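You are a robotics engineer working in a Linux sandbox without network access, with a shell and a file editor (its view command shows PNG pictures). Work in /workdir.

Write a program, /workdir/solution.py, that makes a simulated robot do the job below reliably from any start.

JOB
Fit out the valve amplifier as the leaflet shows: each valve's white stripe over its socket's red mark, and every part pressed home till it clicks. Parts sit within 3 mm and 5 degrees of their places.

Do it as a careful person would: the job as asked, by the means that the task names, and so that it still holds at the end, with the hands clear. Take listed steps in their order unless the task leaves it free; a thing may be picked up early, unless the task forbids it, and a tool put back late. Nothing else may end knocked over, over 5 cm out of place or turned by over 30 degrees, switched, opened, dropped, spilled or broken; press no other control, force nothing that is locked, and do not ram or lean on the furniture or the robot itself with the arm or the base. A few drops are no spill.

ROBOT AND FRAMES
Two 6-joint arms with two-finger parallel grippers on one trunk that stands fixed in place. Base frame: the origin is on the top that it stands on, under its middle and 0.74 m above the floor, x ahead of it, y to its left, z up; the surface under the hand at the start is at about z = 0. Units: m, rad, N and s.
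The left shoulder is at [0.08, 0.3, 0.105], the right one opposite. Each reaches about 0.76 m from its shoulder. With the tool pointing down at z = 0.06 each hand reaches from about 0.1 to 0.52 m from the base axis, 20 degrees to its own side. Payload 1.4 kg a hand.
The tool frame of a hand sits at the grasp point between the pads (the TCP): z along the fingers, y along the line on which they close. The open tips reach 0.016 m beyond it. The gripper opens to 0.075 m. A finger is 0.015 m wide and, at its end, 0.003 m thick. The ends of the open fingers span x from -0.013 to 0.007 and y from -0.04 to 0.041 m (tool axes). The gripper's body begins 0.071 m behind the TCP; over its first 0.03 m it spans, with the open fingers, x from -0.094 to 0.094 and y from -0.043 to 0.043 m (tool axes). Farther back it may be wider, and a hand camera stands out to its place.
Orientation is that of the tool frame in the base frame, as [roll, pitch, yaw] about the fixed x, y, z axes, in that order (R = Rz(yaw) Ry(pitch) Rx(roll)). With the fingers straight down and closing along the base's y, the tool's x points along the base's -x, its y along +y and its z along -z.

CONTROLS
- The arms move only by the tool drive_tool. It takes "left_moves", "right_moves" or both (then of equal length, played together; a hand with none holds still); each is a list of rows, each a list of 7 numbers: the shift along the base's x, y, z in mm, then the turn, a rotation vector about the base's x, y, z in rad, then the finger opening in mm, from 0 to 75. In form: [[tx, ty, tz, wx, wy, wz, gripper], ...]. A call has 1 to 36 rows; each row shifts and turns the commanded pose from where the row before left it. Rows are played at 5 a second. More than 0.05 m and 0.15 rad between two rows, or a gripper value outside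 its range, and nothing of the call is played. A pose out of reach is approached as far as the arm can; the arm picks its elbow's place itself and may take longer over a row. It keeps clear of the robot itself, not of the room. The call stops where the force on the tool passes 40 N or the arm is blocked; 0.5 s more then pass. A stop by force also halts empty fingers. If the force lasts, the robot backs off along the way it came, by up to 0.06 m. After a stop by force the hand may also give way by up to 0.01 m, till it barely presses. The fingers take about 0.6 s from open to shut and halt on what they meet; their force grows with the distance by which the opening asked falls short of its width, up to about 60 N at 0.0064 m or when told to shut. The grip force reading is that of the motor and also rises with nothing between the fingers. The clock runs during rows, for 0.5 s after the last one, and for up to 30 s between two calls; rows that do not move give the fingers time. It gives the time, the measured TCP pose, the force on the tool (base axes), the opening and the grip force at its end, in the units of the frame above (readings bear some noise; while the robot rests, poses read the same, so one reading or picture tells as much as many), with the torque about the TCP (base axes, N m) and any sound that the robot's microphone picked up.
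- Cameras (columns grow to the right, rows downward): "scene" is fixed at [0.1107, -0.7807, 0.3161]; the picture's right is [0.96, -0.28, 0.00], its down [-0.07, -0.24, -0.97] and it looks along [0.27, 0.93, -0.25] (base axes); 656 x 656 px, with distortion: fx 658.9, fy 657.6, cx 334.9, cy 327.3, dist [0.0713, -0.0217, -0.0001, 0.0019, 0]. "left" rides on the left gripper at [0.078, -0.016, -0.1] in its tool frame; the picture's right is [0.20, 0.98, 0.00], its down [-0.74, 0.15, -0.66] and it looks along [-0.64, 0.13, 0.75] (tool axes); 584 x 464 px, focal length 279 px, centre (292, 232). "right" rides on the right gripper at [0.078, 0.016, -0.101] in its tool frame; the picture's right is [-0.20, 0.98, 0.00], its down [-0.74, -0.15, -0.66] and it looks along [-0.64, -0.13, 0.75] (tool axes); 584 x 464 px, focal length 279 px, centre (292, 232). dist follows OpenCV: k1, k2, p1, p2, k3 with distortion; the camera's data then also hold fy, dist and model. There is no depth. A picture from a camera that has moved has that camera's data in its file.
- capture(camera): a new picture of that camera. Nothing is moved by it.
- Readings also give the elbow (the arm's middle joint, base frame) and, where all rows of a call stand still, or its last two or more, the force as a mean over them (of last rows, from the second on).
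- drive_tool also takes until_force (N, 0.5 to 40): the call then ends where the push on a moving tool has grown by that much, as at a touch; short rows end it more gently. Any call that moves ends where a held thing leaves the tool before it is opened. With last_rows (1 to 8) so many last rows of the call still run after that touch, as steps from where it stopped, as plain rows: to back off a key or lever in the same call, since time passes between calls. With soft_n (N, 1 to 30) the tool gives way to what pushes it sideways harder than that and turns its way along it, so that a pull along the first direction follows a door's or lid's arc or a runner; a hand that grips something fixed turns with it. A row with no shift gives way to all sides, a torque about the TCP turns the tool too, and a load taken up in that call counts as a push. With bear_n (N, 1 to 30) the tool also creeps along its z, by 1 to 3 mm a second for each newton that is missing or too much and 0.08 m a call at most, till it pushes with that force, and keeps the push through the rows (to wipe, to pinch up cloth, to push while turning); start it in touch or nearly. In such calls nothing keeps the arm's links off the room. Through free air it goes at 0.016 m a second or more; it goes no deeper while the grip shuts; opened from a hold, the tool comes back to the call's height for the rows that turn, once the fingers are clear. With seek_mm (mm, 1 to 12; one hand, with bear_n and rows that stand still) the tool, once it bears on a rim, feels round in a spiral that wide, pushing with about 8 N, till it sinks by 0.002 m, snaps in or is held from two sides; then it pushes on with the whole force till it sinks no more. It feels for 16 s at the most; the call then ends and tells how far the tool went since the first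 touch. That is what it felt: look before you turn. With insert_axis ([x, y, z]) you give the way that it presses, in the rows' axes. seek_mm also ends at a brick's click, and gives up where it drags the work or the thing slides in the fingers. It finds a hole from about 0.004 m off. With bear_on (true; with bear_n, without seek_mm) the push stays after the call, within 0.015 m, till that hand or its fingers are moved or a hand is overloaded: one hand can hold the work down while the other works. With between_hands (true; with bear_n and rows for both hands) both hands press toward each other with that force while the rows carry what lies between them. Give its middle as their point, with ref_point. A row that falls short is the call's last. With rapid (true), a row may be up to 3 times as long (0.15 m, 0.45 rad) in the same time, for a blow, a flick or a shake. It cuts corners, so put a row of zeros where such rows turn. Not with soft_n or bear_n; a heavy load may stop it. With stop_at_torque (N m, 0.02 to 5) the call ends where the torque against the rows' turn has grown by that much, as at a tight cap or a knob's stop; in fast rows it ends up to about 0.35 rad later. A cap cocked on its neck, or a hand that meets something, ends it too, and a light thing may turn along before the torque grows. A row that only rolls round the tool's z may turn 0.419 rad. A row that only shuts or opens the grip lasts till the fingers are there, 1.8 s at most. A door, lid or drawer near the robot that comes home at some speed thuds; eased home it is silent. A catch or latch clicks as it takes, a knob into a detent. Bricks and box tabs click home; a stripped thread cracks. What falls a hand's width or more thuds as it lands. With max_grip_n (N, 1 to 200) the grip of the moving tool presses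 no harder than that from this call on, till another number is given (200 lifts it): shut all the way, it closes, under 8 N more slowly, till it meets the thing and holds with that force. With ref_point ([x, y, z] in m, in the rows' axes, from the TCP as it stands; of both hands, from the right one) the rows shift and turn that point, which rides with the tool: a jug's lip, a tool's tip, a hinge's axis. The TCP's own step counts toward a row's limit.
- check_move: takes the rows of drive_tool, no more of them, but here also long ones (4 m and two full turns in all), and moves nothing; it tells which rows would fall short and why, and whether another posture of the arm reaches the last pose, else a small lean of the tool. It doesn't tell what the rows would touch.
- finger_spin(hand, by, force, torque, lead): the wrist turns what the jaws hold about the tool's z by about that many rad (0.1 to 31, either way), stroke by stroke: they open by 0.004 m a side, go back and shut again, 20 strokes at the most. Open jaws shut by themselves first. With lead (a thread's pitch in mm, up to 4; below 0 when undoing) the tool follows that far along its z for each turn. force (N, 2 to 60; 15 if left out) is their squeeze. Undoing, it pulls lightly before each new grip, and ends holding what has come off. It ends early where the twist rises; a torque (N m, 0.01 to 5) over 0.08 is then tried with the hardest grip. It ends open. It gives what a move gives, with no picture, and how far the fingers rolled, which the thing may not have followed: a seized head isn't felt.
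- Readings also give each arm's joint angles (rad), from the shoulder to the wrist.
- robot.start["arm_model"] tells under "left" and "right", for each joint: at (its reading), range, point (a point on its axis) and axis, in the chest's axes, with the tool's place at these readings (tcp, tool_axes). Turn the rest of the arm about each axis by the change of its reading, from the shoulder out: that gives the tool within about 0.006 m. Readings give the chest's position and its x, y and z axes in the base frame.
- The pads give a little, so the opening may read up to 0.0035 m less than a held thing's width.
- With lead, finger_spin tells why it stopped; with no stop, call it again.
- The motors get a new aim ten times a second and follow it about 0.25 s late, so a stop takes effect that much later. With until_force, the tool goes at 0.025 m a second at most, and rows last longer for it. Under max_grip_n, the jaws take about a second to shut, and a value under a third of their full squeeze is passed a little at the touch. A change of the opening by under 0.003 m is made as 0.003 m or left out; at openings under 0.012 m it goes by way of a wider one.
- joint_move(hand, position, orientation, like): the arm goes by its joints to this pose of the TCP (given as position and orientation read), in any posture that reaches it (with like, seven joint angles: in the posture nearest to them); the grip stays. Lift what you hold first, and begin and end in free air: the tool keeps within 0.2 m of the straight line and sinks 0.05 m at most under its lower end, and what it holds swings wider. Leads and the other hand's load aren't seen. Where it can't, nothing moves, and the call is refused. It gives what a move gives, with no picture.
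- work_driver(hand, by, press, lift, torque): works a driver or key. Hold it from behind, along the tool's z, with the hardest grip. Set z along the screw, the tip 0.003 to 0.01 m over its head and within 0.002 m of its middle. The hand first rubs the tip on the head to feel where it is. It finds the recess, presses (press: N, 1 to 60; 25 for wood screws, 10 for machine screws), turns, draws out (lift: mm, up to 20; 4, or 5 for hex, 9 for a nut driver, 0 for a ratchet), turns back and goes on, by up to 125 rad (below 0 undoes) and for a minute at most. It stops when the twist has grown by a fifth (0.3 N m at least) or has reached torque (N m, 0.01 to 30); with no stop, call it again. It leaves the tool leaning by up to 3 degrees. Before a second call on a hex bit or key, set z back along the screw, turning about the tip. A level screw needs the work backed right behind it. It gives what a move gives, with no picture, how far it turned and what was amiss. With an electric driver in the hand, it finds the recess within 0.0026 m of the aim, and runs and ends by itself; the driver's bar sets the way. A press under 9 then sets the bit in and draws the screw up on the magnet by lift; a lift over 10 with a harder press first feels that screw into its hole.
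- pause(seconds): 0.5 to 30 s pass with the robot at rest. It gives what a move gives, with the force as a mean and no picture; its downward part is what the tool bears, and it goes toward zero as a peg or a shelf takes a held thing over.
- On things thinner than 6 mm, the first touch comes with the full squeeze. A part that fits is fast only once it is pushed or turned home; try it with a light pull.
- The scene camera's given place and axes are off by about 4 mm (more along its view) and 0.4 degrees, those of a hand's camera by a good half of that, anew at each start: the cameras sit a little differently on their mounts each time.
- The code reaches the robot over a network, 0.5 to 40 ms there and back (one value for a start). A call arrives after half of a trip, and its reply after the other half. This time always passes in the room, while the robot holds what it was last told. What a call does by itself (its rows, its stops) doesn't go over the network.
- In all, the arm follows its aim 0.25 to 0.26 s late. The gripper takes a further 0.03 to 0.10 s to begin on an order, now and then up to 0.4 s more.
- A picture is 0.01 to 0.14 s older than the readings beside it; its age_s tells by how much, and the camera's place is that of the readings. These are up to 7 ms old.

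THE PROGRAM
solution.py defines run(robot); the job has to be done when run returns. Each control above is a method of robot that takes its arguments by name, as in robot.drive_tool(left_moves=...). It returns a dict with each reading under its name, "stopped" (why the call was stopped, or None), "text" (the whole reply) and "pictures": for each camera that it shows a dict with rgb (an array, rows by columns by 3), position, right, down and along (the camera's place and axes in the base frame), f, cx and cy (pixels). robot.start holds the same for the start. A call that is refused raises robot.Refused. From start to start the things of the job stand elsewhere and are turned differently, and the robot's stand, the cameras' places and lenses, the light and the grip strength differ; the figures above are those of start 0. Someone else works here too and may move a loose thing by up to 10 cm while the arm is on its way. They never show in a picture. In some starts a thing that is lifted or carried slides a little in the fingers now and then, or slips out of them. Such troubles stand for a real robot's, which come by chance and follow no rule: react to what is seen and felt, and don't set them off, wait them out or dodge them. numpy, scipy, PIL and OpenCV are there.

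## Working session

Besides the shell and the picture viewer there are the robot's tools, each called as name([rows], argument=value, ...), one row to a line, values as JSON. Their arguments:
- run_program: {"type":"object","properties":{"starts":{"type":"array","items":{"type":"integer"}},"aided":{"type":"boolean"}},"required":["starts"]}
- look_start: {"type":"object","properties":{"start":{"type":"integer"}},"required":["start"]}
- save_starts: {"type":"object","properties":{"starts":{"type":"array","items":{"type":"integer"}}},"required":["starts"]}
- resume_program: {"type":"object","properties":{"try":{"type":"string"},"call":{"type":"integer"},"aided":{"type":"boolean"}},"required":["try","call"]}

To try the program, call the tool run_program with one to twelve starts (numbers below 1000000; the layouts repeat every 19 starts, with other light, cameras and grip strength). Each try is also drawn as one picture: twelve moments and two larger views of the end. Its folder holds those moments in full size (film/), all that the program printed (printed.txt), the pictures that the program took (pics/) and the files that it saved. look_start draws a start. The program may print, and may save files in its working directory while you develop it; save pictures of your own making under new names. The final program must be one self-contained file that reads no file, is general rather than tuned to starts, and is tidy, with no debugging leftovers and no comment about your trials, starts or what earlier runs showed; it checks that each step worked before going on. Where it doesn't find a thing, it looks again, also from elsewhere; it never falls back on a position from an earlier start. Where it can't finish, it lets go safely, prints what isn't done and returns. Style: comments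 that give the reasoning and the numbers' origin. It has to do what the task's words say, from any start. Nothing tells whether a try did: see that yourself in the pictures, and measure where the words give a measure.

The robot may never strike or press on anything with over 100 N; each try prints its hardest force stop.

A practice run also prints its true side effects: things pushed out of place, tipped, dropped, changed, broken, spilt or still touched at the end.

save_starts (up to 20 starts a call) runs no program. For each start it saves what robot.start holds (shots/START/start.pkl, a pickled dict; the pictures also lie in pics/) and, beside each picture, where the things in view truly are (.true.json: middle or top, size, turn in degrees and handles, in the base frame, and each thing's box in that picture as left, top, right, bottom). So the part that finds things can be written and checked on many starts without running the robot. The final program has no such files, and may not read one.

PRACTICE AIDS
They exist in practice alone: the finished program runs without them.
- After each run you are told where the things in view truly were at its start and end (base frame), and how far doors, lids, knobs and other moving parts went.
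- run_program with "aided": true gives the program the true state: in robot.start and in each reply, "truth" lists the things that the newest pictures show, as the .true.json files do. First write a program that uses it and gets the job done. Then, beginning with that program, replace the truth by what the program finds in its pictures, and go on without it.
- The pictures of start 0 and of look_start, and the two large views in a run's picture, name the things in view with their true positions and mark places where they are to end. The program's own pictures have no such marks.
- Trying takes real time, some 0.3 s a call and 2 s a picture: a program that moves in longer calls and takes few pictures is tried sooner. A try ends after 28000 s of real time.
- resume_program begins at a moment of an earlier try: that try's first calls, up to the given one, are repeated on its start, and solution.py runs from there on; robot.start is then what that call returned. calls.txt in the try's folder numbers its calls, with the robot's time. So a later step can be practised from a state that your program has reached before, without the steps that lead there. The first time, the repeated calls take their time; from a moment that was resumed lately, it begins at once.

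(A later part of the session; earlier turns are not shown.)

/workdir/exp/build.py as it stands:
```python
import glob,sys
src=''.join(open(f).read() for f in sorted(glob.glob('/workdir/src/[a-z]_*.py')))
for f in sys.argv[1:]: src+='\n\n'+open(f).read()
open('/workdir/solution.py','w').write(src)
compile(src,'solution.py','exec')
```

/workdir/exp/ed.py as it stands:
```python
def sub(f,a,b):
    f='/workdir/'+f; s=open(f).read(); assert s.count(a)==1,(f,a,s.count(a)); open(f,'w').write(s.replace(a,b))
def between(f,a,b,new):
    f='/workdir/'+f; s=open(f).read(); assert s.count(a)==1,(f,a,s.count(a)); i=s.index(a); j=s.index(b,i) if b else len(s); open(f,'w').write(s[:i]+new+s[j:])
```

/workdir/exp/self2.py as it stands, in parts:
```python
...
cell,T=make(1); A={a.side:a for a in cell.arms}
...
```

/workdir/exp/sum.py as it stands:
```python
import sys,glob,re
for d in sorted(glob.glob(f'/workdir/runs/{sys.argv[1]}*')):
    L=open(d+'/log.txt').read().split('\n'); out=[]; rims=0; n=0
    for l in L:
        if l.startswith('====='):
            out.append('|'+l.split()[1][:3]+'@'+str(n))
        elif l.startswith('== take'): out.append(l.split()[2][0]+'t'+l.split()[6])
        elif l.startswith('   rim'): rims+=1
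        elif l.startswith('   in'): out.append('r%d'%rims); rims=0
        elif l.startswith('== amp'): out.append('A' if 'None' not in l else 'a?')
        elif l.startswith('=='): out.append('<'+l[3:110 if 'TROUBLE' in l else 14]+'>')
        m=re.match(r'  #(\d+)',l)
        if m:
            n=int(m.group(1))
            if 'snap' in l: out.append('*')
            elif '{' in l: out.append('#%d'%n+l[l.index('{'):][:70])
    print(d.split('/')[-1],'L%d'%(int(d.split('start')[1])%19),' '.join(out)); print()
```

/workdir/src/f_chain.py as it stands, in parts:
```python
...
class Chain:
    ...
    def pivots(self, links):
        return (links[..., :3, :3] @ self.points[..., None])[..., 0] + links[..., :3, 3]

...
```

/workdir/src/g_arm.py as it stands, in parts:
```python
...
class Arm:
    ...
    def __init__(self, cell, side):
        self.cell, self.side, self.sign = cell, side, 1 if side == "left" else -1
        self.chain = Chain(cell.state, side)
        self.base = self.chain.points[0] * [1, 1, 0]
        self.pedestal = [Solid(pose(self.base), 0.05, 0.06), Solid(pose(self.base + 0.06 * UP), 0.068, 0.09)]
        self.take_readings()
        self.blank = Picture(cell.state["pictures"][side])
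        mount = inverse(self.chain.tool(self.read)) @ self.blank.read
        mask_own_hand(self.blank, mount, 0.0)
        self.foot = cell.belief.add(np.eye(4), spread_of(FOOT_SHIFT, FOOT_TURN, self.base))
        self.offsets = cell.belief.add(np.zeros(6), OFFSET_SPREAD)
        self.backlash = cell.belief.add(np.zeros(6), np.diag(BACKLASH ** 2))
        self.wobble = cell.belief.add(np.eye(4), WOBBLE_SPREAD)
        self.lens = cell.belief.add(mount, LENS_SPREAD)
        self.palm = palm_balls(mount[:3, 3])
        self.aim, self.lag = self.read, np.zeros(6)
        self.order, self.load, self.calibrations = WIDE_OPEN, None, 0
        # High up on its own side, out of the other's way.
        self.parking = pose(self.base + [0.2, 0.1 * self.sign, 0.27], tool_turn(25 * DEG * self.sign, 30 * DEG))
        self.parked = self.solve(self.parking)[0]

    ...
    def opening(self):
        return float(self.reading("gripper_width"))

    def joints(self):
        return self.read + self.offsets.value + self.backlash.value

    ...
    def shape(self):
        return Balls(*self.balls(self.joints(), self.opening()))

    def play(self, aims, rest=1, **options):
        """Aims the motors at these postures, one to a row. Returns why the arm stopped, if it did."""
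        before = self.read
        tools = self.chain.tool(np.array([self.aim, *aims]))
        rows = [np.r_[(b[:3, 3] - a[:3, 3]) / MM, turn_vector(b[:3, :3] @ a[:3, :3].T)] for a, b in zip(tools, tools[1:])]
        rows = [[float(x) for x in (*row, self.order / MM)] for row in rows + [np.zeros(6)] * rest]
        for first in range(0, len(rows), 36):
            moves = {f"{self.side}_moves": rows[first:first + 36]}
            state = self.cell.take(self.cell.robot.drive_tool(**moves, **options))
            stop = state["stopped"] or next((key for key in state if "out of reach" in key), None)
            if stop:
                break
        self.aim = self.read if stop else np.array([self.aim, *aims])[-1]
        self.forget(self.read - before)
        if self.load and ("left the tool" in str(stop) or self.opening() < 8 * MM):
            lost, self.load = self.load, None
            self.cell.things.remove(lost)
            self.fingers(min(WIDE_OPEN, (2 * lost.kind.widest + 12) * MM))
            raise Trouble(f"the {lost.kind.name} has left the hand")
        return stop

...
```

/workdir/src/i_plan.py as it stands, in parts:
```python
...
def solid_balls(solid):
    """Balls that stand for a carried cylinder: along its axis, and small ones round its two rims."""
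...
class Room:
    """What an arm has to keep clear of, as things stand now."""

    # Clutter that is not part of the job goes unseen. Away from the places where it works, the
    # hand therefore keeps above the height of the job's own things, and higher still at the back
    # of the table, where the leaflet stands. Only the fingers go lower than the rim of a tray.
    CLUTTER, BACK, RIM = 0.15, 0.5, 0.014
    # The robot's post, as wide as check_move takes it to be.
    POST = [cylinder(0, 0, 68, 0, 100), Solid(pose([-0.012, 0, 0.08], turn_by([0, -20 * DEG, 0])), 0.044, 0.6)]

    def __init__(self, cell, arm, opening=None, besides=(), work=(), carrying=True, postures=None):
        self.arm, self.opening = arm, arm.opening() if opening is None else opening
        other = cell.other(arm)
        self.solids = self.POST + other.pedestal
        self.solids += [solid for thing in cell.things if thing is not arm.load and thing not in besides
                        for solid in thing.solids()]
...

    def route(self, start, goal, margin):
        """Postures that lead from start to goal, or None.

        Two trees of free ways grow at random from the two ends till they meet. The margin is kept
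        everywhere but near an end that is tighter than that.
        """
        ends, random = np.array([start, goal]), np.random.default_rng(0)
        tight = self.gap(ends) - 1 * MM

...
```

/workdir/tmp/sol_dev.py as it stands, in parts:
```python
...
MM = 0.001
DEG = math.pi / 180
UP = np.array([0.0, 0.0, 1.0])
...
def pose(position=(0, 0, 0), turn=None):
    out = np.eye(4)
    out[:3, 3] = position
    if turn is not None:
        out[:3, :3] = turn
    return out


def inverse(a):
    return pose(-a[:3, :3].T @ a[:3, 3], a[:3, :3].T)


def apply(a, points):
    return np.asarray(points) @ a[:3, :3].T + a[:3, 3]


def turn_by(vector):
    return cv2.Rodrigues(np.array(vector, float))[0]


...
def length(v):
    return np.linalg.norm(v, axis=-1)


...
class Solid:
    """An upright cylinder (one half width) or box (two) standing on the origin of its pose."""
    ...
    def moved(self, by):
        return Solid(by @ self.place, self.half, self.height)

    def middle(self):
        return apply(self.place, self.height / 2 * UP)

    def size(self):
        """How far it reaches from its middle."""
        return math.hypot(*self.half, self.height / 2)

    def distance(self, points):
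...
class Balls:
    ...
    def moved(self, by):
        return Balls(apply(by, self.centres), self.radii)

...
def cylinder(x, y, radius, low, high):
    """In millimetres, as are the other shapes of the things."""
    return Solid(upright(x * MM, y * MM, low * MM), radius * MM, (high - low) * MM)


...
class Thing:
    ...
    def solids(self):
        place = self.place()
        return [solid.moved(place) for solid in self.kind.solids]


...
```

```bash
cd /workdir/exp && cat ed.py && python3 - <<'E'
from ed import *
sub('src/g_arm.py','''        self.pedestal = [Solid(pose(self.base), 0.05, 0.06), Solid(pose(self.base + 0.06 * UP), 0.068, 0.09)]
''','''        self.refused = np.zeros((0, 6))
''')
sub('src/g_arm.py','''        self.aim = self.read if stop else np.array([self.aim, *aims])[-1]
''','''        self.aim = self.read if stop else np.array([self.aim, *aims])[-1]
        if "out of reach" in str(stop):
            self.refused = np.vstack([self.refused, self.read])
''')
between('src/i_plan.py','''    # The robot's post, as wide''','''    def route(self''','''    # The robot's post and, below, its arms' feet and shoulders are as wide as check_move takes them to be.
    POST = [cylinder(0, 0, 64, 0, 100), Solid(pose([-0.012, 0, 0.08], turn_by([0, -20 * DEG, 0])), 0.044, 0.6)]

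    def __init__(self, cell, arm, opening=None, besides=(), work=(), carrying=True, postures=None):
        self.arm, self.opening = arm, arm.opening() if opening is None else opening
        other = cell.other(arm)
        self.body = self.POST + [Solid(pose(each.base), [0.041, 0.108], 0.062) for each in cell.arms]
        self.solids = [solid for thing in cell.things if thing is not arm.load and thing not in besides
                       for solid in thing.solids()]
        self.work = np.reshape(work, (-1, 3))
        centres, radii = other.balls(np.array([other.joints()] if postures is None else postures), other.opening())
        big = radii > 10 * MM
        self.neighbour = centres[:, big].reshape(-1, 3), np.tile(radii[big], len(centres))
        self.load = np.zeros((0, 4))
        if arm.load and carrying:
            self.load = np.vstack([solid_balls(solid.moved(arm.load.own.value)) for solid in arm.load.kind.solids])

    def balls(self, joints):
        """Those of the load and then of the arm, whose last twelve fill the forearm and upper arm."""
        centres, radii = self.arm.balls(joints, self.opening)
        tool = self.arm.tool(joints)
        load = self.load[:, :3] @ np.swapaxes(tool[:, :3, :3], 1, 2) + tool[:, None, :3, 3]
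        return np.concatenate([load, centres], 1), np.r_[self.load[:, 3], radii]

    @staticmethod
    def distances(solids, centres):
        out = np.ones(centres.shape[:-1])
        for solid in solids:
            near = length(centres - solid.middle()) < solid.size() + 0.09
            out[near] = np.minimum(out[near], solid.distance(centres[near]))
        return out

    def own_gap(self, joints):
        """The clearance to the robot's own body, which it judges by its motors' readings."""
        arm, read = self.arm, joints - self.arm.offsets.value
        centres, radii = self.balls(read)
        centres = apply(inverse(arm.foot.value), centres)
        hand, shoulder = centres[:, :-12], arm.chain.pivots(arm.chain.links(read))[:, 1:2]
        gaps = np.min([self.distances(self.body, hand), length(hand - shoulder) - 0.052,
                       length(hand[:, :, None] - centres[:, None, -6:]).min(2) - 0.037], 0) - radii[:-12]
        links = self.distances(self.POST, centres[:, -12:]) - radii[-12:]
        # Where the robot has once refused to go on, the arm keeps 0.15 rad away.
        refused = 0.1 * (length(read[:, None] - arm.refused) - 0.15)
        return np.concatenate([gaps, links, refused], 1).min(1)

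    def gap(self, joints):
        """The least clearance in each posture."""
        centres, radii = self.balls(joints)
        outer, big = centres[:, :-6], radii > 10 * MM
        # The fingertips have to come close to the table for a knob, so for them it counts as lower.
        gaps = centres[..., 2] + np.where(big, -self.RIM, 14 * MM)
        away = length(outer[..., None, :2] - self.work[:, :2]).min(-1, initial=1.0)
        gaps[:, :-6] -= np.clip(away - 0.15, 0, self.CLUTTER + 1.4 * np.maximum(outer[..., 0] - self.BACK, 0))
        gaps = np.minimum(gaps, self.distances(self.solids, centres)) - radii
        apart = length(centres[:, big, None] - self.neighbour[0]) - radii[big, None] - self.neighbour[1]
        # The robot itself refuses to bring its arms nearer to each other than about 30 mm.
        return np.min([gaps.min(1), self.own_gap(joints), apart.min((1, 2)) - 0.03], 0)

''')
E
cat > self8.py <<'E'
from self2 import *
for arm in cell.arms: pass
g=np.array([Room(cell,A[s],w*MM).own_gap(((a+b)/2)[None])[0] for s,w,a,b,y in rows])*1e3
print(np.percentile(g[Y==1],[0,1,5,25,50,75,90,95,98,99,100]))
for arm,q in ((A['left'],[-1.18,-0.721,2.627,0.834,0.641,-1.182]),(A['right'],[2.18,-0.298,2.368,1.271,1.833,-0.92])): print(Room(cell,arm,0.05).own_gap(np.array([q])))
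E
python3 self8.py; (python3 sim.py 0 > ../tmp/s0 & python3 sim.py 1 > ../tmp/s1; wait); sort -n ../tmp/s0 ../tmp/s1
```

```text
def sub(f,a,b):
    f='/workdir/'+f; s=open(f).read(); assert s.count(a)==1,(f,a,s.count(a)); open(f,'w').write(s.replace(a,b))
def between(f,a,b,new):
    f='/workdir/'+f; s=open(f).read(); assert s.count(a)==1,(f,a,s.count(a)); i=s.index(a); j=s.index(b,i) if b else len(s); open(f,'w').write(s[:i]+new+s[j:])
1981 913
[-36.2   -30.271 -23.722 -11.501  -7.984  -4.834  -0.87    2.1     4.927   6.49   11.631]
[-0.007]
[0.001]
0 l0.2 t40 g22|l0.0 t35 g21|l0.9 t25 g13|r0.8 t40 g8|r0.5 t40 g10|r0.5 t40 g10|l1.1 t0 g7|relay(0.0 1.1)|l1.1 t0 g7 14s
1 l0.0 t30 g27|l0.0 t30 g22|l1.2 t15 g7|r0.8 t35 g8|l0.5 t45 g10|r0.5 t40 g10|l1.5 t-10 g6|r1.5 t-10 g6 12s
2 tw80|l0.3 t35 g22|tw60|l0.3 t30 g18|l1.0 t25 g18|r0.8 t40 g8|r0.5 t40 g10|r0.5 t40 g10|l2.1 t5 g3|r1.2 t0 g7 15s
3 l1.7 t50 g20|tw-110|l0.3 t30 g26|l0.7 t25 g18|l0.9 t45 g8|r0.6 t50 g10|l0.8 t60 g10|l2.2 t5 g3|relay(0.0 1.2)|l1.2 t5 g7 13s
4 l0.0 t35 g26|l0.0 t30 g30|l0.4 t55 g14|r0.8 t40 g8|r0.6 t50 g10|r0.5 t40 g10|l1.2 t0 g7|relay(0.0 1.5)|l1.5 t-10 g6 14s
5 l0.0 t30 g30|l0.0 t30 g30|l0.4 t55 g14|r0.8 t40 g8|r0.6 t50 g10|r0.5 t40 g10|l1.2 t0 g7|relay(0.4 1.4)|l1.4 t0 g7 13s
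6 l0.0 t30 g26|l0.0 t30 g22|l0.4 t55 g14|l0.9 t45 g8|l0.6 t50 g10|r0.5 t45 g10|l2.5 t45 g7|r1.8 t-15 g6 11s
7 l0.0 t30 g26|l0.0 t30 g22|l0.4 t55 g14|l0.9 t45 g8|l0.6 t50 g10|r0.5 t45 g10|l1.6 t-15 g6|r1.8 t-15 g6 11s
8 l0.0 t30 g33|l0.0 t30 g24|l0.4 t55 g14|r0.8 t40 g8|r0.5 t45 g10|r0.5 t40 g10|l1.6 t-10 g6|r2.3 t5 g2 13s
9 tw60|l0.3 t40 g20|l1.2 t55 g19|l1.2 t25 g13|r0.8 t40 g8|r0.5 t40 g10|r0.6 t50 g10|l2.5 t10 g2|r1.5 t-5 g6 13s
10 l0.0 t35 g24|l0.0 t30 g20|l1.1 t25 g13|r0.8 t40 g8|r0.5 t45 g10|r0.5 t40 g10|l1.1 t0 g7|l1.4 t0 g7 11s
11 l0.0 t30 g26|l0.0 t30 g20|l0.4 t50 g13|r0.8 t35 g8|r0.5 t40 g10|r0.5 t40 g10|l1.7 t-15 g6|r1.2 t0 g7 12s
12 l0.0 t30 g26|l0.0 t30 g18|l0.4 t25 g18|r0.9 t50 g9|l0.8 t60 g10|r0.7 t55 g10|l1.1 t0 g7|l1.2 t0 g7 10s
13 l0.0 t30 g26|l0.0 t30 g20|l0.4 t55 g14|r0.8 t35 g8|r0.5 t40 g10|r0.5 t40 g10|l2.4 t-20 g6|r1.2 t0 g7 12s
14 l1.2 t55 g19|tw-110|l0.3 t30 g22|l0.7 t25 g13|r0.8 t35 g8|r0.5 t40 g10|r0.5 t45 g10|relay(0.0 1.1)|r1.2 t0 g7|r1.7 t-15 g6 15s
15 l0.1 t40 g24|l0.0 t30 g20|l0.3 t25 g18|r0.8 t40 g8|r0.6 t50 g10|r0.6 t50 g10|l1.1 t0 g7|l1.7 t0 g7 12s
16 l0.2 t40 g22|l0.1 t40 g21|l0.6 t25 g13|r0.8 t40 g8|r0.5 t40 g10|r0.5 t40 g10|l1.1 t0 g7|r2.6 t40 g2 12s
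17 l1.1 t55 g19|l0.7 t55 g19|l0.6 t25 g13|r0.8 t40 g8|r0.5 t40 g10|r0.5 t40 g10|l2.4 t10 g2|r1.5 t-10 g6 12s
18 l0.0 t30 g26|l0.0 t30 g20|l0.4 t55 g14|r0.8 t35 g8|r0.7 t55 g10|r0.5 t40 g10|l2.1 t-15 g6|r1.4 t-5 g6 13s
```

```bash
cd /workdir && python3 exp/build.py exp/dev.py
```

```text
(no output)
```

run_program(starts=[115,119,120,118,121,123,124,125], aided=true)

```text
start 115: the program ran to its end; ended at 814 s after 330 calls; force stops 0; side effects: none; picture: runs/029_start115/film.png
truly, at the start (base frame, m): valve amplifier middle [0.246, 0.15, 0.048], turned -90.0 degrees; large valve middle [0.371, 0.4, 0.059], turned -89.0 degrees; large valve middle [0.301, 0.399, 0.059], turned -89.0 degrees; small valve middle [0.231, 0.398, 0.044], turned -89.0 degrees; shield can middle [0.245, -0.171, 0.047], turned -88.0 degrees; valve guard middle [0.4, -0.167, 0.062], turned -88.0 degrees; valve guard middle [0.32, -0.169, 0.062], turned -88.0 degrees; volume knob middle [-0.036, -0.147, 0.01], turned 61.0 degrees; balance knob middle [0.156, 0.397, 0.014], turned -89.0 degrees; teal t-shirt middle [0.269, -0.432, 0.05], its own corners (two of the hem, then the upper outer ends) [[0.226, -0.53, 0.006], [0.245, -0.498, 0.005], [0.309, -0.528, 0.035], [0.294, -0.528, 0.008]], the middle of its top edge [0.291, -0.373, 0.083], 12% lying open; guard tray middle [0.29, -0.17, 0.007], turned -88.0 degrees; washing basket middle [0.275, -0.428, 0.035], turned 180.0 degrees; valve tray middle [0.266, 0.399, 0.01], turned -89.0 degrees; amplifier leaflet middle [0.529, 0.132, 0.133], turned -91.0 degrees
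truly, at the end (base frame, m): valve amplifier middle [0.246, 0.15, 0.048], turned -90.0 degrees; large valve middle [0.242, 0.082, 0.102], turned -90.0 degrees; large valve middle [0.243, 0.218, 0.102], turned -90.0 degrees; small valve middle [0.243, 0.151, 0.087], turned -90.0 degrees; shield can middle [0.242, 0.15, 0.089], turned 2.0 degrees; valve guard middle [0.4, -0.167, 0.062], turned -88.0 degrees; valve guard middle [0.242, 0.218, 0.105], turned -79.0 degrees; volume knob middle [-0.036, -0.147, 0.01], turned 61.0 degrees; balance knob middle [0.156, 0.397, 0.014], turned -89.0 degrees; guard tray middle [0.29, -0.17, 0.007], turned -88.0 degrees; valve tray middle [0.266, 0.399, 0.01], turned -89.0 degrees; teal t-shirt middle [0.269, -0.432, 0.05], its own corners (two of the hem, then the upper outer ends) [[0.226, -0.53, 0.006], [0.245, -0.498, 0.005], [0.309, -0.528, 0.035], [0.294, -0.528, 0.008]], the middle of its top edge [0.291, -0.373, 0.083], 12% lying open; washing basket middle [0.275, -0.428, 0.035], turned 180.0 degrees; amplifier leaflet middle [0.529, 0.132, 0.133], turned -91.0 degrees
Looking again, since the left arm stopped: left hand out of reach, approached as far as the arm can.
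Looking again, since the left arm stopped: left hand out of reach, approached as far as the arm can.
QUIT 'no guard is to be seen'

start 119: the program did not end by itself; ended at 121 s after 31 calls; force stops 0; side effects: none; picture: runs/029_start119/film.png
truly, at the start (base frame, m): valve amplifier middle [0.328, 0.073, 0.048], turned -179.0 degrees; large valve middle [0.463, 0.275, 0.059], turned -84.0 degrees; large valve middle [0.393, 0.268, 0.059], turned -84.0 degrees; small valve middle [0.324, 0.26, 0.044], turned -84.0 degrees; shield can middle [0.329, -0.287, 0.047], turned -90.0 degrees; valve guard middle [0.484, -0.287, 0.062], turned -90.0 degrees; valve guard middle [0.404, -0.287, 0.062], turned -90.0 degrees; volume knob middle [0.161, -0.301, 0.01], turned 9.0 degrees; balance knob middle [0.249, 0.252, 0.014], turned -84.0 degrees; valve tray middle [0.358, 0.264, 0.01], turned -84.0 degrees; guard tray middle [0.374, -0.287, 0.007], turned -90.0 degrees; teal t-shirt middle [0.369, -0.532, 0.05], its own corners (two of the hem, then the upper outer ends) [[0.326, -0.63, 0.006], [0.345, -0.598, 0.005], [0.409, -0.628, 0.035], [0.394, -0.628, 0.008]], the middle of its top edge [0.391, -0.473, 0.083], 12% lying open; washing basket middle [0.375, -0.528, 0.035], turned 180.0 degrees; amplifier leaflet middle [0.631, 0.014, 0.133], turned -90.0 degrees
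truly, at the end (base frame, m): valve amplifier middle [0.328, 0.073, 0.048], turned -179.0 degrees; large valve middle [0.463, 0.275, 0.059], turned -84.0 degrees; large valve middle [0.393, 0.268, 0.059], turned -84.0 degrees; small valve middle [0.324, 0.26, 0.044], turned -84.0 degrees; shield can middle [0.329, -0.287, 0.047], turned -90.0 degrees; valve guard middle [0.484, -0.287, 0.062], turned -90.0 degrees; valve guard middle [0.404, -0.287, 0.062], turned -90.0 degrees; volume knob middle [0.161, -0.301, 0.01], turned 9.0 degrees; balance knob middle [0.249, 0.252, 0.014], turned -84.0 degrees; teal t-shirt middle [0.369, -0.532, 0.05], its own corners (two of the hem, then the upper outer ends) [[0.326, -0.63, 0.006], [0.345, -0.598, 0.005], [0.409, -0.628, 0.035], [0.394, -0.628, 0.008]], the middle of its top edge [0.391, -0.473, 0.083], 12% lying open; guard tray middle [0.374, -0.287, 0.007], turned -90.0 degrees; washing basket middle [0.375, -0.528, 0.035], turned 180.0 degrees; valve tray middle [0.358, 0.264, 0.01], turned -84.0 degrees

start 120: the program did not end by itself; ended at 162 s after 39 calls; force stops 0; side effects: none; picture: runs/029_start120/film.png
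truly, at the start (base frame, m): valve amplifier middle [0.375, 0.122, 0.048], turned -119.0 degrees; large valve middle [0.459, 0.371, 0.059], turned -93.0 degrees; large valve middle [0.389, 0.375, 0.059], turned -93.0 degrees; small valve middle [0.319, 0.379, 0.044], turned -93.0 degrees; shield can middle [0.325, -0.145, 0.047], turned -90.0 degrees; valve guard middle [0.48, -0.145, 0.062], turned -90.0 degrees; valve guard middle [0.4, -0.145, 0.062], turned -90.0 degrees; volume knob middle [0.116, -0.16, 0.01], turned -113.0 degrees; balance knob middle [0.244, 0.383, 0.014], turned -93.0 degrees; valve tray middle [0.354, 0.377, 0.01], turned -93.0 degrees; teal t-shirt middle [0.369, -0.432, 0.05], its own corners (two of the hem, then the upper outer ends) [[0.326, -0.53, 0.006], [0.345, -0.498, 0.005], [0.409, -0.528, 0.035], [0.394, -0.528, 0.008]], the middle of its top edge [0.391, -0.373, 0.083], 12% lying open; washing basket middle [0.375, -0.428, 0.035], turned 180.0 degrees; guard tray middle [0.37, -0.145, 0.007], turned -90.0 degrees; amplifier leaflet middle [0.622, 0.159, 0.133], turned -90.0 degrees
truly, at the end (base frame, m): valve amplifier middle [0.375, 0.122, 0.048], turned -119.0 degrees; large valve middle [0.459, 0.371, 0.059], turned -93.0 degrees; large valve middle [0.389, 0.375, 0.059], turned -93.0 degrees; small valve middle [0.319, 0.379, 0.044], turned -93.0 degrees; shield can middle [0.325, -0.145, 0.047], turned -90.0 degrees; valve guard middle [0.48, -0.145, 0.062], turned -90.0 degrees; valve guard middle [0.4, -0.145, 0.062], turned -90.0 degrees; volume knob middle [0.116, -0.16, 0.01], turned -113.0 degrees; balance knob middle [0.244, 0.383, 0.014], turned -93.0 degrees; valve tray middle [0.354, 0.377, 0.01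], turned -93.0 degrees; guard tray middle [0.37, -0.145, 0.007], turned -90.0 degrees

start 118: the program ran to its end; ended at 688 s after 336 calls; force stops 0; side effects: amp volume is still touched; picture: runs/029_start118/film.png
truly, at the start (base frame, m): valve amplifier middle [0.347, 0.035, 0.048], turned -180.0 degrees; large valve middle [0.47, 0.318, 0.059], turned -89.0 degrees; large valve middle [0.4, 0.317, 0.059], turned -89.0 degrees; small valve middle [0.33, 0.316, 0.044], turned -89.0 degrees; shield can middle [0.318, -0.218, 0.047], turned -88.0 degrees; valve guard middle [0.473, -0.213, 0.062], turned -88.0 degrees; valve guard middle [0.393, -0.215, 0.062], turned -88.0 degrees; volume knob middle [0.231, -0.33, 0.01], turned -170.0 degrees; balance knob middle [0.255, 0.315, 0.014], turned -89.0 degrees; valve tray middle [0.365, 0.316, 0.01], turned -89.0 degrees; guard tray middle [0.363, -0.216, 0.007], turned -88.0 degrees; teal t-shirt middle [0.369, -0.532, 0.05], its own corners (two of the hem, then the upper outer ends) [[0.326, -0.63, 0.006], [0.345, -0.598, 0.005], [0.409, -0.628, 0.035], [0.394, -0.628, 0.008]], the middle of its top edge [0.391, -0.473, 0.083], 12% lying open; washing basket middle [0.375, -0.528, 0.035], turned 180.0 degrees; amplifier leaflet middle [0.63, 0.025, 0.133], turned -91.0 degrees
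truly, at the end (base frame, m): valve amplifier middle [0.346, 0.035, 0.048], turned -180.0 degrees; large valve middle [0.278, 0.038, 0.102], turned -180.0 degrees; large valve middle [0.414, 0.039, 0.102], turned -180.0 degrees; small valve middle [0.347, 0.038, 0.087], turned -180.0 degrees; shield can middle [0.346, 0.039, 0.089], turned 2.0 degrees; valve guard middle [0.278, 0.038, 0.104], turned -46.0 degrees; valve guard middle [0.414, 0.039, 0.104], turned -46.0 degrees; volume knob middle [0.162, -0.178, 0.726], turned 0.0 degrees; balance knob middle [0.382, 0.091, 0.059], turned -9.0 degrees; valve tray middle [0.364, 0.316, 0.01], turned -89.0 degrees
Looking again, since the right arm stopped: right hand out of reach, approached as far as the arm can.
Looking again, since the right arm stopped: right hand out of reach, approached as far as the arm can.
Looking again, since the right arm stopped: right hand out of reach, approached as far as the arm can.
QUIT 'the right arm stopped: right hand out of reach, approached as far as the arm can'

start 121: the program ran to its end; ended at 729 s after 334 calls; force stops 0; side effects: none; picture: runs/029_start121/film.png
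truly, at the start (base frame, m): valve amplifier middle [0.32, 0.173, 0.048], turned -102.0 degrees; large valve middle [0.467, 0.398, 0.059], turned -90.0 degrees; large valve middle [0.397, 0.398, 0.059], turned -90.0 degrees; small valve middle [0.327, 0.398, 0.044], turned -90.0 degrees; shield can middle [0.325, -0.145, 0.047], turned -90.0 degrees; valve guard middle [0.48, -0.145, 0.062], turned -90.0 degrees; valve guard middle [0.4, -0.145, 0.062], turned -90.0 degrees; volume knob middle [0.129, -0.158, 0.01], turned 112.0 degrees; balance knob middle [0.252, 0.399, 0.014], turned -90.0 degrees; teal t-shirt middle [0.369, -0.432, 0.05], its own corners (two of the hem, then the upper outer ends) [[0.326, -0.53, 0.006], [0.345, -0.498, 0.005], [0.409, -0.528, 0.035], [0.394, -0.528, 0.008]], the middle of its top edge [0.391, -0.373, 0.083], 12% lying open; washing basket middle [0.375, -0.428, 0.035], turned 180.0 degrees; guard tray middle [0.37, -0.145, 0.007], turned -90.0 degrees; valve tray middle [0.362, 0.398, 0.01], turned -90.0 degrees
truly, at the end (base frame, m): valve amplifier middle [0.32, 0.173, 0.048], turned -102.0 degrees; large valve middle [0.302, 0.108, 0.102], turned -102.0 degrees; large valve middle [0.331, 0.241, 0.102], turned -102.0 degrees; small valve middle [0.317, 0.175, 0.087], turned -102.0 degrees; shield can middle [0.316, 0.174, 0.089], turned -62.0 degrees; valve guard middle [0.302, 0.108, 0.104], turned -23.0 degrees; valve guard middle [0.331, 0.241, 0.104], turned -4.0 degrees; volume knob middle [0.258, 0.15, 0.059], turned -70.0 degrees; balance knob middle [0.273, 0.221, 0.059], turned 127.0 degrees; teal t-shirt middle [0.369, -0.432, 0.05], its own corners (two of the hem, then the upper outer ends) [[0.326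, -0.53, 0.006], [0.345, -0.498, 0.005], [0.409, -0.528, 0.035], [0.394, -0.528, 0.008]], the middle of its top edge [0.391, -0.373, 0.083], 12% lying open; washing basket middle [0.375, -0.428, 0.035], turned 180.0 degrees; valve tray middle [0.362, 0.398, 0.01], turned -90.0 degrees; guard tray middle [0.37, -0.145, 0.007], turned -90.0 degrees
Looking again, since the brass knob is not where it was.
All parts have clicked home.

start 123: the program ran to its end; ended at 798 s after 369 calls; force stops 0; side effects: none; picture: runs/029_start123/film.png
truly, at the start (base frame, m): valve amplifier middle [0.374, 0.005, 0.048], turned 8.0 degrees; large valve middle [0.452, 0.305, 0.059], turned -94.0 degrees; large valve middle [0.382, 0.309, 0.059], turned -94.0 degrees; small valve middle [0.312, 0.314, 0.044], turned -94.0 degrees; shield can middle [0.316, -0.25, 0.047], turned -85.0 degrees; valve guard middle [0.471, -0.237, 0.062], turned -85.0 degrees; valve guard middle [0.387, -0.243, 0.062], turned -91.0 degrees; volume knob middle [0.251, -0.255, 0.014], turned -85.0 degrees; balance knob middle [0.237, 0.318, 0.014], turned -94.0 degrees; valve tray middle [0.347, 0.312, 0.01], turned -94.0 degrees; guard tray middle [0.361, -0.246, 0.007], turned -85.0 degrees; teal t-shirt middle [0.369, -0.532, 0.05], its own corners (two of the hem, then the upper outer ends) [[0.326, -0.63, 0.006], [0.345, -0.598, 0.005], [0.409, -0.628, 0.035], [0.394, -0.628, 0.008]], the middle of its top edge [0.391, -0.473, 0.083], 12% lying open; washing basket middle [0.375, -0.528, 0.035], turned 180.0 degrees; amplifier leaflet middle [0.625, 0.03, 0.133], turned -90.0 degrees
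truly, at the end (base frame, m): valve amplifier middle [0.374, 0.005, 0.048], turned 9.0 degrees; large valve middle [0.441, 0.011, 0.102], turned 9.0 degrees; large valve middle [0.307, -0.009, 0.102], turned 9.0 degrees; shield can middle [0.374, 0.001, 0.089], turned -86.0 degrees; valve guard middle [0.441, 0.011, 0.104], turned -19.0 degrees; valve guard middle [0.307, -0.009, 0.104], turned -62.0 degrees; volume knob middle [0.418, -0.045, 0.059], turned -76.0 degrees; balance knob middle [0.346, -0.056, 0.059], turned -142.0 degrees; teal t-shirt middle [0.369, -0.532, 0.05], its own corners (two of the hem, then the upper outer ends) [[0.326, -0.63, 0.006], [0.345, -0.598, 0.005], [0.409, -0.628, 0.035], [0.394, -0.628, 0.008]], the middle of its top edge [0.391, -0.473, 0.083], 12% lying open; valve tray middle [0.347, 0.311, 0.01], turned -94.0 degrees; washing basket middle [0.375, -0.528, 0.035], turned 180.0 degrees; guard tray middle [0.361, -0.246, 0.007], turned -85.0 degrees
Looking again, since the left arm stopped: left hand out of reach, approached as far as the arm can.
All parts have clicked home.

start 124: the program ran to its end; ended at 715 s after 331 calls; force stops 0; side effects: none; picture: runs/029_start124/film.png
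truly, at the start (base frame, m): valve amplifier middle [0.325, 0.083, 0.048], turned -45.0 degrees; large valve middle [0.446, 0.391, 0.059], turned -81.0 degrees; large valve middle [0.376, 0.38, 0.059], turned -81.0 degrees; small valve middle [0.307, 0.369, 0.044], turned -81.0 degrees; shield can middle [0.325, -0.145, 0.047], turned -90.0 degrees; valve guard middle [0.48, -0.145, 0.062], turned -90.0 degrees; valve guard middle [0.4, -0.145, 0.062], turned -90.0 degrees; volume knob middle [0.245, -0.142, 0.014], turned -107.0 degrees; balance knob middle [0.233, 0.356, 0.014], turned -81.0 degrees; valve tray middle [0.342, 0.374, 0.01], turned -81.0 degrees; teal t-shirt middle [0.369, -0.432, 0.05], its own corners (two of the hem, then the upper outer ends) [[0.326, -0.53, 0.006], [0.345, -0.498, 0.005], [0.409, -0.528, 0.035], [0.394, -0.528, 0.008]], the middle of its top edge [0.391, -0.373, 0.083], 12% lying open; washing basket middle [0.375, -0.428, 0.035], turned 180.0 degrees; guard tray middle [0.37, -0.145, 0.007], turned -90.0 degrees; amplifier leaflet middle [0.625, 0.13, 0.133], turned -90.0 degrees
truly, at the end (base frame, m): valve amplifier middle [0.325, 0.083, 0.048], turned -45.0 degrees; large valve middle [0.37, 0.031, 0.102], turned -45.0 degrees; large valve middle [0.274, 0.128, 0.102], turned -45.0 degrees; small valve middle [0.322, 0.08, 0.087], turned -45.0 degrees; shield can middle [0.322, 0.08, 0.089], turned -45.0 degrees; valve guard middle [0.37, 0.032, 0.104], turned -15.0 degrees; valve guard middle [0.274, 0.128, 0.104], turned -75.0 degrees; volume knob middle [0.31, 0.018, 0.059], turned -73.0 degrees; balance knob middle [0.26, 0.069, 0.059], turned 114.0 degrees; teal t-shirt middle [0.369, -0.432, 0.05], its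 own corners (two of the hem, then the upper outer ends) [[0.326, -0.53, 0.006], [0.345, -0.498, 0.005], [0.409, -0.528, 0.035], [0.394, -0.528, 0.008]], the middle of its top edge [0.391, -0.373, 0.083], 12% lying open; washing basket middle [0.375, -0.428, 0.035], turned 180.0 degrees; valve tray middle [0.342, 0.374, 0.01], turned -81.0 degrees; guard tray middle [0.37, -0.145, 0.007], turned -90.0 degrees
All parts have clicked home.

start 125: the program ran to its end; ended at 727 s after 301 calls; force stops 0; side effects: none; picture: runs/029_start125/film.png
truly, at the start (base frame, m): valve amplifier middle [0.284, -0.011, 0.048], turned -130.0 degrees; large valve middle [0.445, 0.267, 0.059], turned -93.0 degrees; large valve middle [0.375, 0.27, 0.059], turned -93.0 degrees; small valve middle [0.305, 0.274, 0.044], turned -93.0 degrees; shield can middle [0.325, -0.287, 0.047], turned -85.0 degrees; valve guard middle [0.48, -0.275, 0.062], turned -85.0 degrees; valve guard middle [0.4, -0.281, 0.062], turned -85.0 degrees; volume knob middle [0.263, -0.32, 0.014], turned -51.0 degrees; balance knob middle [0.23, 0.278, 0.014], turned -93.0 degrees; valve tray middle [0.34, 0.272, 0.01], turned -93.0 degrees; guard tray middle [0.37, -0.284, 0.007], turned -85.0 degrees; teal t-shirt middle [0.369, -0.532, 0.05], its own corners (two of the hem, then the upper outer ends) [[0.326, -0.63, 0.006], [0.345, -0.598, 0.005], [0.409, -0.628, 0.035], [0.394, -0.628, 0.008]], the middle of its top edge [0.391, -0.473, 0.083], 12% lying open; washing basket middle [0.375, -0.528, 0.035], turned 180.0 degrees; amplifier leaflet middle [0.608, 0.026, 0.133], turned -90.0 degrees
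truly, at the end (base frame, m): valve amplifier middle [0.284, -0.011, 0.048], turned -130.0 degrees; large valve middle [0.237, -0.06, 0.102], turned -130.0 degrees; large valve middle [0.325, 0.044, 0.102], turned -130.0 degrees; shield can middle [0.281, -0.008, 0.089], turned -24.0 degrees; valve guard middle [0.237, -0.06, 0.104], turned 5.0 degrees; valve guard middle [0.325, 0.044, 0.104], turned -4.0 degrees; volume knob middle [0.218, -0.002, 0.059], turned 99.0 degrees; balance knob middle [0.265, 0.053, 0.059], turned 27.0 degrees; teal t-shirt middle [0.369, -0.532, 0.05], its own corners (two of the hem, then the upper outer ends) [[0.326, -0.63, 0.006], [0.345, -0.598, 0.005], [0.409, -0.628, 0.035], [0.394, -0.628, 0.008]], the middle of its top edge [0.391, -0.473, 0.083], 12% lying open; valve tray middle [0.34, 0.272, 0.01], turned -93.0 degrees; washing basket middle [0.375, -0.528, 0.035], turned 180.0 degrees; guard tray middle [0.37, -0.284, 0.007], turned -85.0 degrees
All parts have clicked home.
```

```bash
cd /workdir && python3 exp/sum.py 029
```

```text
029_start115 L1 A |fir@41 lt30 r2 * |sec@73 lt30 r2 * |sma@110 lt15 r0 * |shi@145 rt35 #160{'left hand out of reach, approached as far as the arm can': "row 28 ( <TROUBLE ('the left arm stopped: left hand out of reach, approached as far as the arm can',) ['run', 'fit_pa> |shi@213 rt35 r0 * |fir@246 lt45 r0 #278{'left hand out of reach, approached as far as the arm can': "row 1 (r <regrip> #284{'left hand out of reach, approached as far as the arm can': "row 1 (r <TROUBLE ('the left arm stopped: left hand out of reach, approached as far as the arm can',) ['run', 'fit_pa> <TROUBLE ('no guard is to be seen',) ['run', 'survey', 'part']> <cpu 227>

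029_start118 L4 A |fir@42 lt35 r2 * |sec@83 lt30 r3 * |sma@127 lt55 r4 * |shi@179 rt45 r0 * |fir@211 rt45 r0 * |sec@244 rt40 r0 * |bal@280 lt0 r0 * |vol@311 <relay spots> rt30 #329{'right hand out of reach, approached as far as the arm can': "row 26  <TROUBLE ('the right arm stopped: right hand out of reach, approached as far as the arm can',) ['run', 'fit_> #332{'right hand out of reach, approached as far as the arm can': "row 1 ( <TROUBLE ('the right arm stopped: right hand out of reach, approached as far as the arm can',) ['run', 'empt> #334{'right hand out of reach, approached as far as the arm can': "row 2 ( <TROUBLE ('the right arm stopped: right hand out of reach, approached as far as the arm can',) ['run', 'empt> #336{'right hand out of reach, approached as far as the arm can': "row 1 ( <TROUBLE ('the right arm stopped: right hand out of reach, approached as far as the arm can',) ['run', 'empt> <cpu 175>

029_start119 L5 A

029_start120 L6 A

029_start121 L7 A |fir@47 lt30 r0 * |sec@78 lt30 r0 * |sma@108 lt55 r0 * |shi@138 lt45 r1 * |fir@177 lt50 r0 * |sec@212 rt45 r0 * |bal@249 lt-15 <TROUBLE ('the brass knob is not where it was',) ['run', 'fit_part', 'take', 'check']> |bal@262 lt-15 r1 * |vol@300 lt-15 r0 * <cpu 177>

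029_start123 L9 A |fir@53 lt40 r0 * |sec@86 lt55 r0 * |sma@128 lt25 r1 * |shi@165 rt35 r0 * |fir@198 rt40 r0 * |sec@228 rt50 r2 * |bal@267 lt10 r1 * |vol@304 rt-5 #306{'left hand out of reach, approached as far as the arm can': "row 3 (r <TROUBLE ('the left arm stopped: left hand out of reach, approached as far as the arm can',) ['run', 'fit_pa> |vol@331 rt-5 r0 * <cpu 190>

029_start124 L10 A |fir@30 lt35 r0 * |sec@65 lt30 r0 * |sma@100 lt55 r3 <regrip> * |shi@157 rt45 r0 * |fir@190 lt50 r0 * |sec@227 rt45 r0 * |bal@262 lt0 r0 * |vol@296 lt-5 r0 * <cpu 161>

029_start125 L11 A |fir@39 lt30 r0 * |sec@69 lt30 r0 * |sma@104 lt50 r0 * |shi@136 rt35 r0 * |fir@165 rt40 r2 * |sec@204 rt40 r0 * |bal@236 lt-15 r0 * |vol@267 rt0 r0 * <cpu 160>
```

```bash
cd /workdir && ls runs/029_start119 | head -30; cat runs/029_start119/printed.txt; tail -3 runs/029_start119/log.txt; tail -2 runs/029_start119/calls.txt; tail -3 runs/029_start120/log.txt; free -m; for s in 115 118 123; do grep -B2 "out of reach, app.*row" runs/029_start$s/log.txt | cut -c1-330; echo; done
```

```text
calls.txt
film
film.png
log.txt
ov_008.jpg
ov_010.jpg
ov_013.jpg
ov_015.jpg
ov_017.jpg
ov_019.jpg
ov_021.jpg
ov_024.jpg
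ov_026.jpg
ov_028.jpg
pics
printed.txt
solution.py
  #29 l 8 [271.8 404.7 276.2] F [-0.4 -0.7 -0.7] w0.0 
  #30 r 9 [ 244.8 -379.3  194.4] F [ 1.2 -0.4  0.8] w0.0 
  evid shield 11 0.48 [ 322. -290.] rival 0.00
30 120.9 s drive_tool
31 120.9 s capture
  #37 l 26 [255.5 394.1 262. ] F [0.4 0.2 0. ] w0.0 
  #38 r 20 [ 70.5   3.1 191.6] F [ 2.2 -2.5 -2.1] w0.0 
  see #39 r amplifier 0.70 413  sur [ 2.3  0.9  0.3 -0.3 -0.1  0. ] [385.4 122.5   0. ] y-118.8 l0.1 | T [375. 122.   0.] -119.0 0
               total        used        free      shared  buff/cache   available
Mem:            3984         351        3244          13         615        3633
Swap:              0           0           0
  #158 r 3 [ 237.6 -170.9  119.3] F [-0.5 -0.6 -1.4] w36.0 
  #159 r 24 [239.4 150.5 224.5] F [-0.8 -2.6 -1.4] w36.0 
  #160 l 36 [158.7 203.8 390.6] F [-1.7  0.4 -3.4] w0.0 {'left hand out of reach, approached as far as the arm can': "row 28 (row 28: the arm can't take that pose from this posture; short by 0.018 m and 0.087 rad)"}
--
  #277 l 5 [243.5 220.3 143.9] F [ 0.6  1.1 12.1] w48.0 
   in [-1.8 -5.6 -1.2] y80.3 l1.7 depth 17.2
  #278 l 5 [243.3 219.4 143.5] F [ 0.7  2.5 10.9] w48.0 {'left hand out of reach, approached as far as the arm can': "row 1 (row 1: the arm would meet the robot's body; short by 0.003 m and 0.017 rad)"}
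--
  see #282 r guard 0.64 160  sur [ 0.3  0.5  0.5  1.2 -0.5  0. ] rel [0.4 0.4 1.5] y80.0 l0.3 T [0. 1. 1.] y-8 l1
  #283 l 2 [235.1 225.9 126.1] F [ 0.4 -0.   6.6] w58.0 
  #284 l 4 [235.1 225.9 126.1] F [ 0.3 -0.4  5.5] w58.0 {'left hand out of reach, approached as far as the arm can': "row 1 (row 1: the arm would meet the robot's body; short by 0.01 m and 0.035 rad)"}

  #327 r 4 [ 227.8 -330.7   51.6] F [ 0.4  0.  -0.5] w30.4 
  see #328 r silver kn 0.59 45  sur [ 0.7 -1.6  0.1  0.9 -0.3  0.2] rel [ 85.  421.6 -22.7] y179.9 l0.7 T [ 82. 422. -22.] y10 l0
  #329 r 36 [ 149.2 -180.1  628.4] F [-0.6 -0.5  1.8] w30.4 {'right hand out of reach, approached as far as the arm can': "row 26 (row 26: the arm can't take that pose from this posture; short by 0.02 m and 0.052 rad)"}
--
  #330 r 3 [ 150.8 -180.7  646.1] F [-0.6  0.4 -1.6] w30.4 
  #331 r 5 [ 152.  -182.3  685.1] F [ 0.1  0.4 -1.3] w30.4 
  #332 r 28 [ 154.3 -183.6  685.3] F [ 0.3  0.4 -2.4] w30.4 {'right hand out of reach, approached as far as the arm can': "row 1 (row 1: the arm can't take that pose from this posture; short by 0.013 m and 0.035 rad)"}
== TROUBLE ('the right arm stopped: right hand out of reach, approached as far as the arm can',) ['run', 'empty_hands', 'carry_to', 'travel', 'follow', 'move']
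  #333 r 3 [ 152.6 -185.4  708.6] F [ 1.   0.8 -1.1] w30.4 
  #334 r 31 [ 157.5 -187.1  707.4] F [-0.3  0.1 -2.4] w30.4 {'right hand out of reach, approached as far as the arm can': "row 2 (row 2: the arm can't take that pose from this posture; short by 0.008 m and 0.017 rad)"}
== TROUBLE ('the right arm stopped: right hand out of reach, approached as far as the arm can',) ['run', 'empty_hands', 'carry_to', 'travel', 'follow', 'move']
  #335 r 3 [ 157.  -189.2  731.9] F [ 0.4 -0.2 -1.1] w30.4 
  #336 r 32 [ 157.4 -189.   732.1] F [-0.7 -0.3 -1.3] w30.4 {'right hand out of reach, approached as far as the arm can': "row 1 (row 1: the arm can't take that pose from this posture; short by 0.007 m and 0.017 rad)"}

== take right cost 1.5 tilt -5 heading 90 put 280
  #305 l 36 [174.6 283.6 613.2] F [-1.  2.  1.] w31.8 
  #306 l 20 [227.2 298.4 562.9] F [-0.5 -0.3  1.9] w31.8 {'left hand out of reach, approached as far as the arm can': "row 3 (row 3: the arm can't take that pose from this posture; short by 0.007 m and 0.035 rad)"}
```

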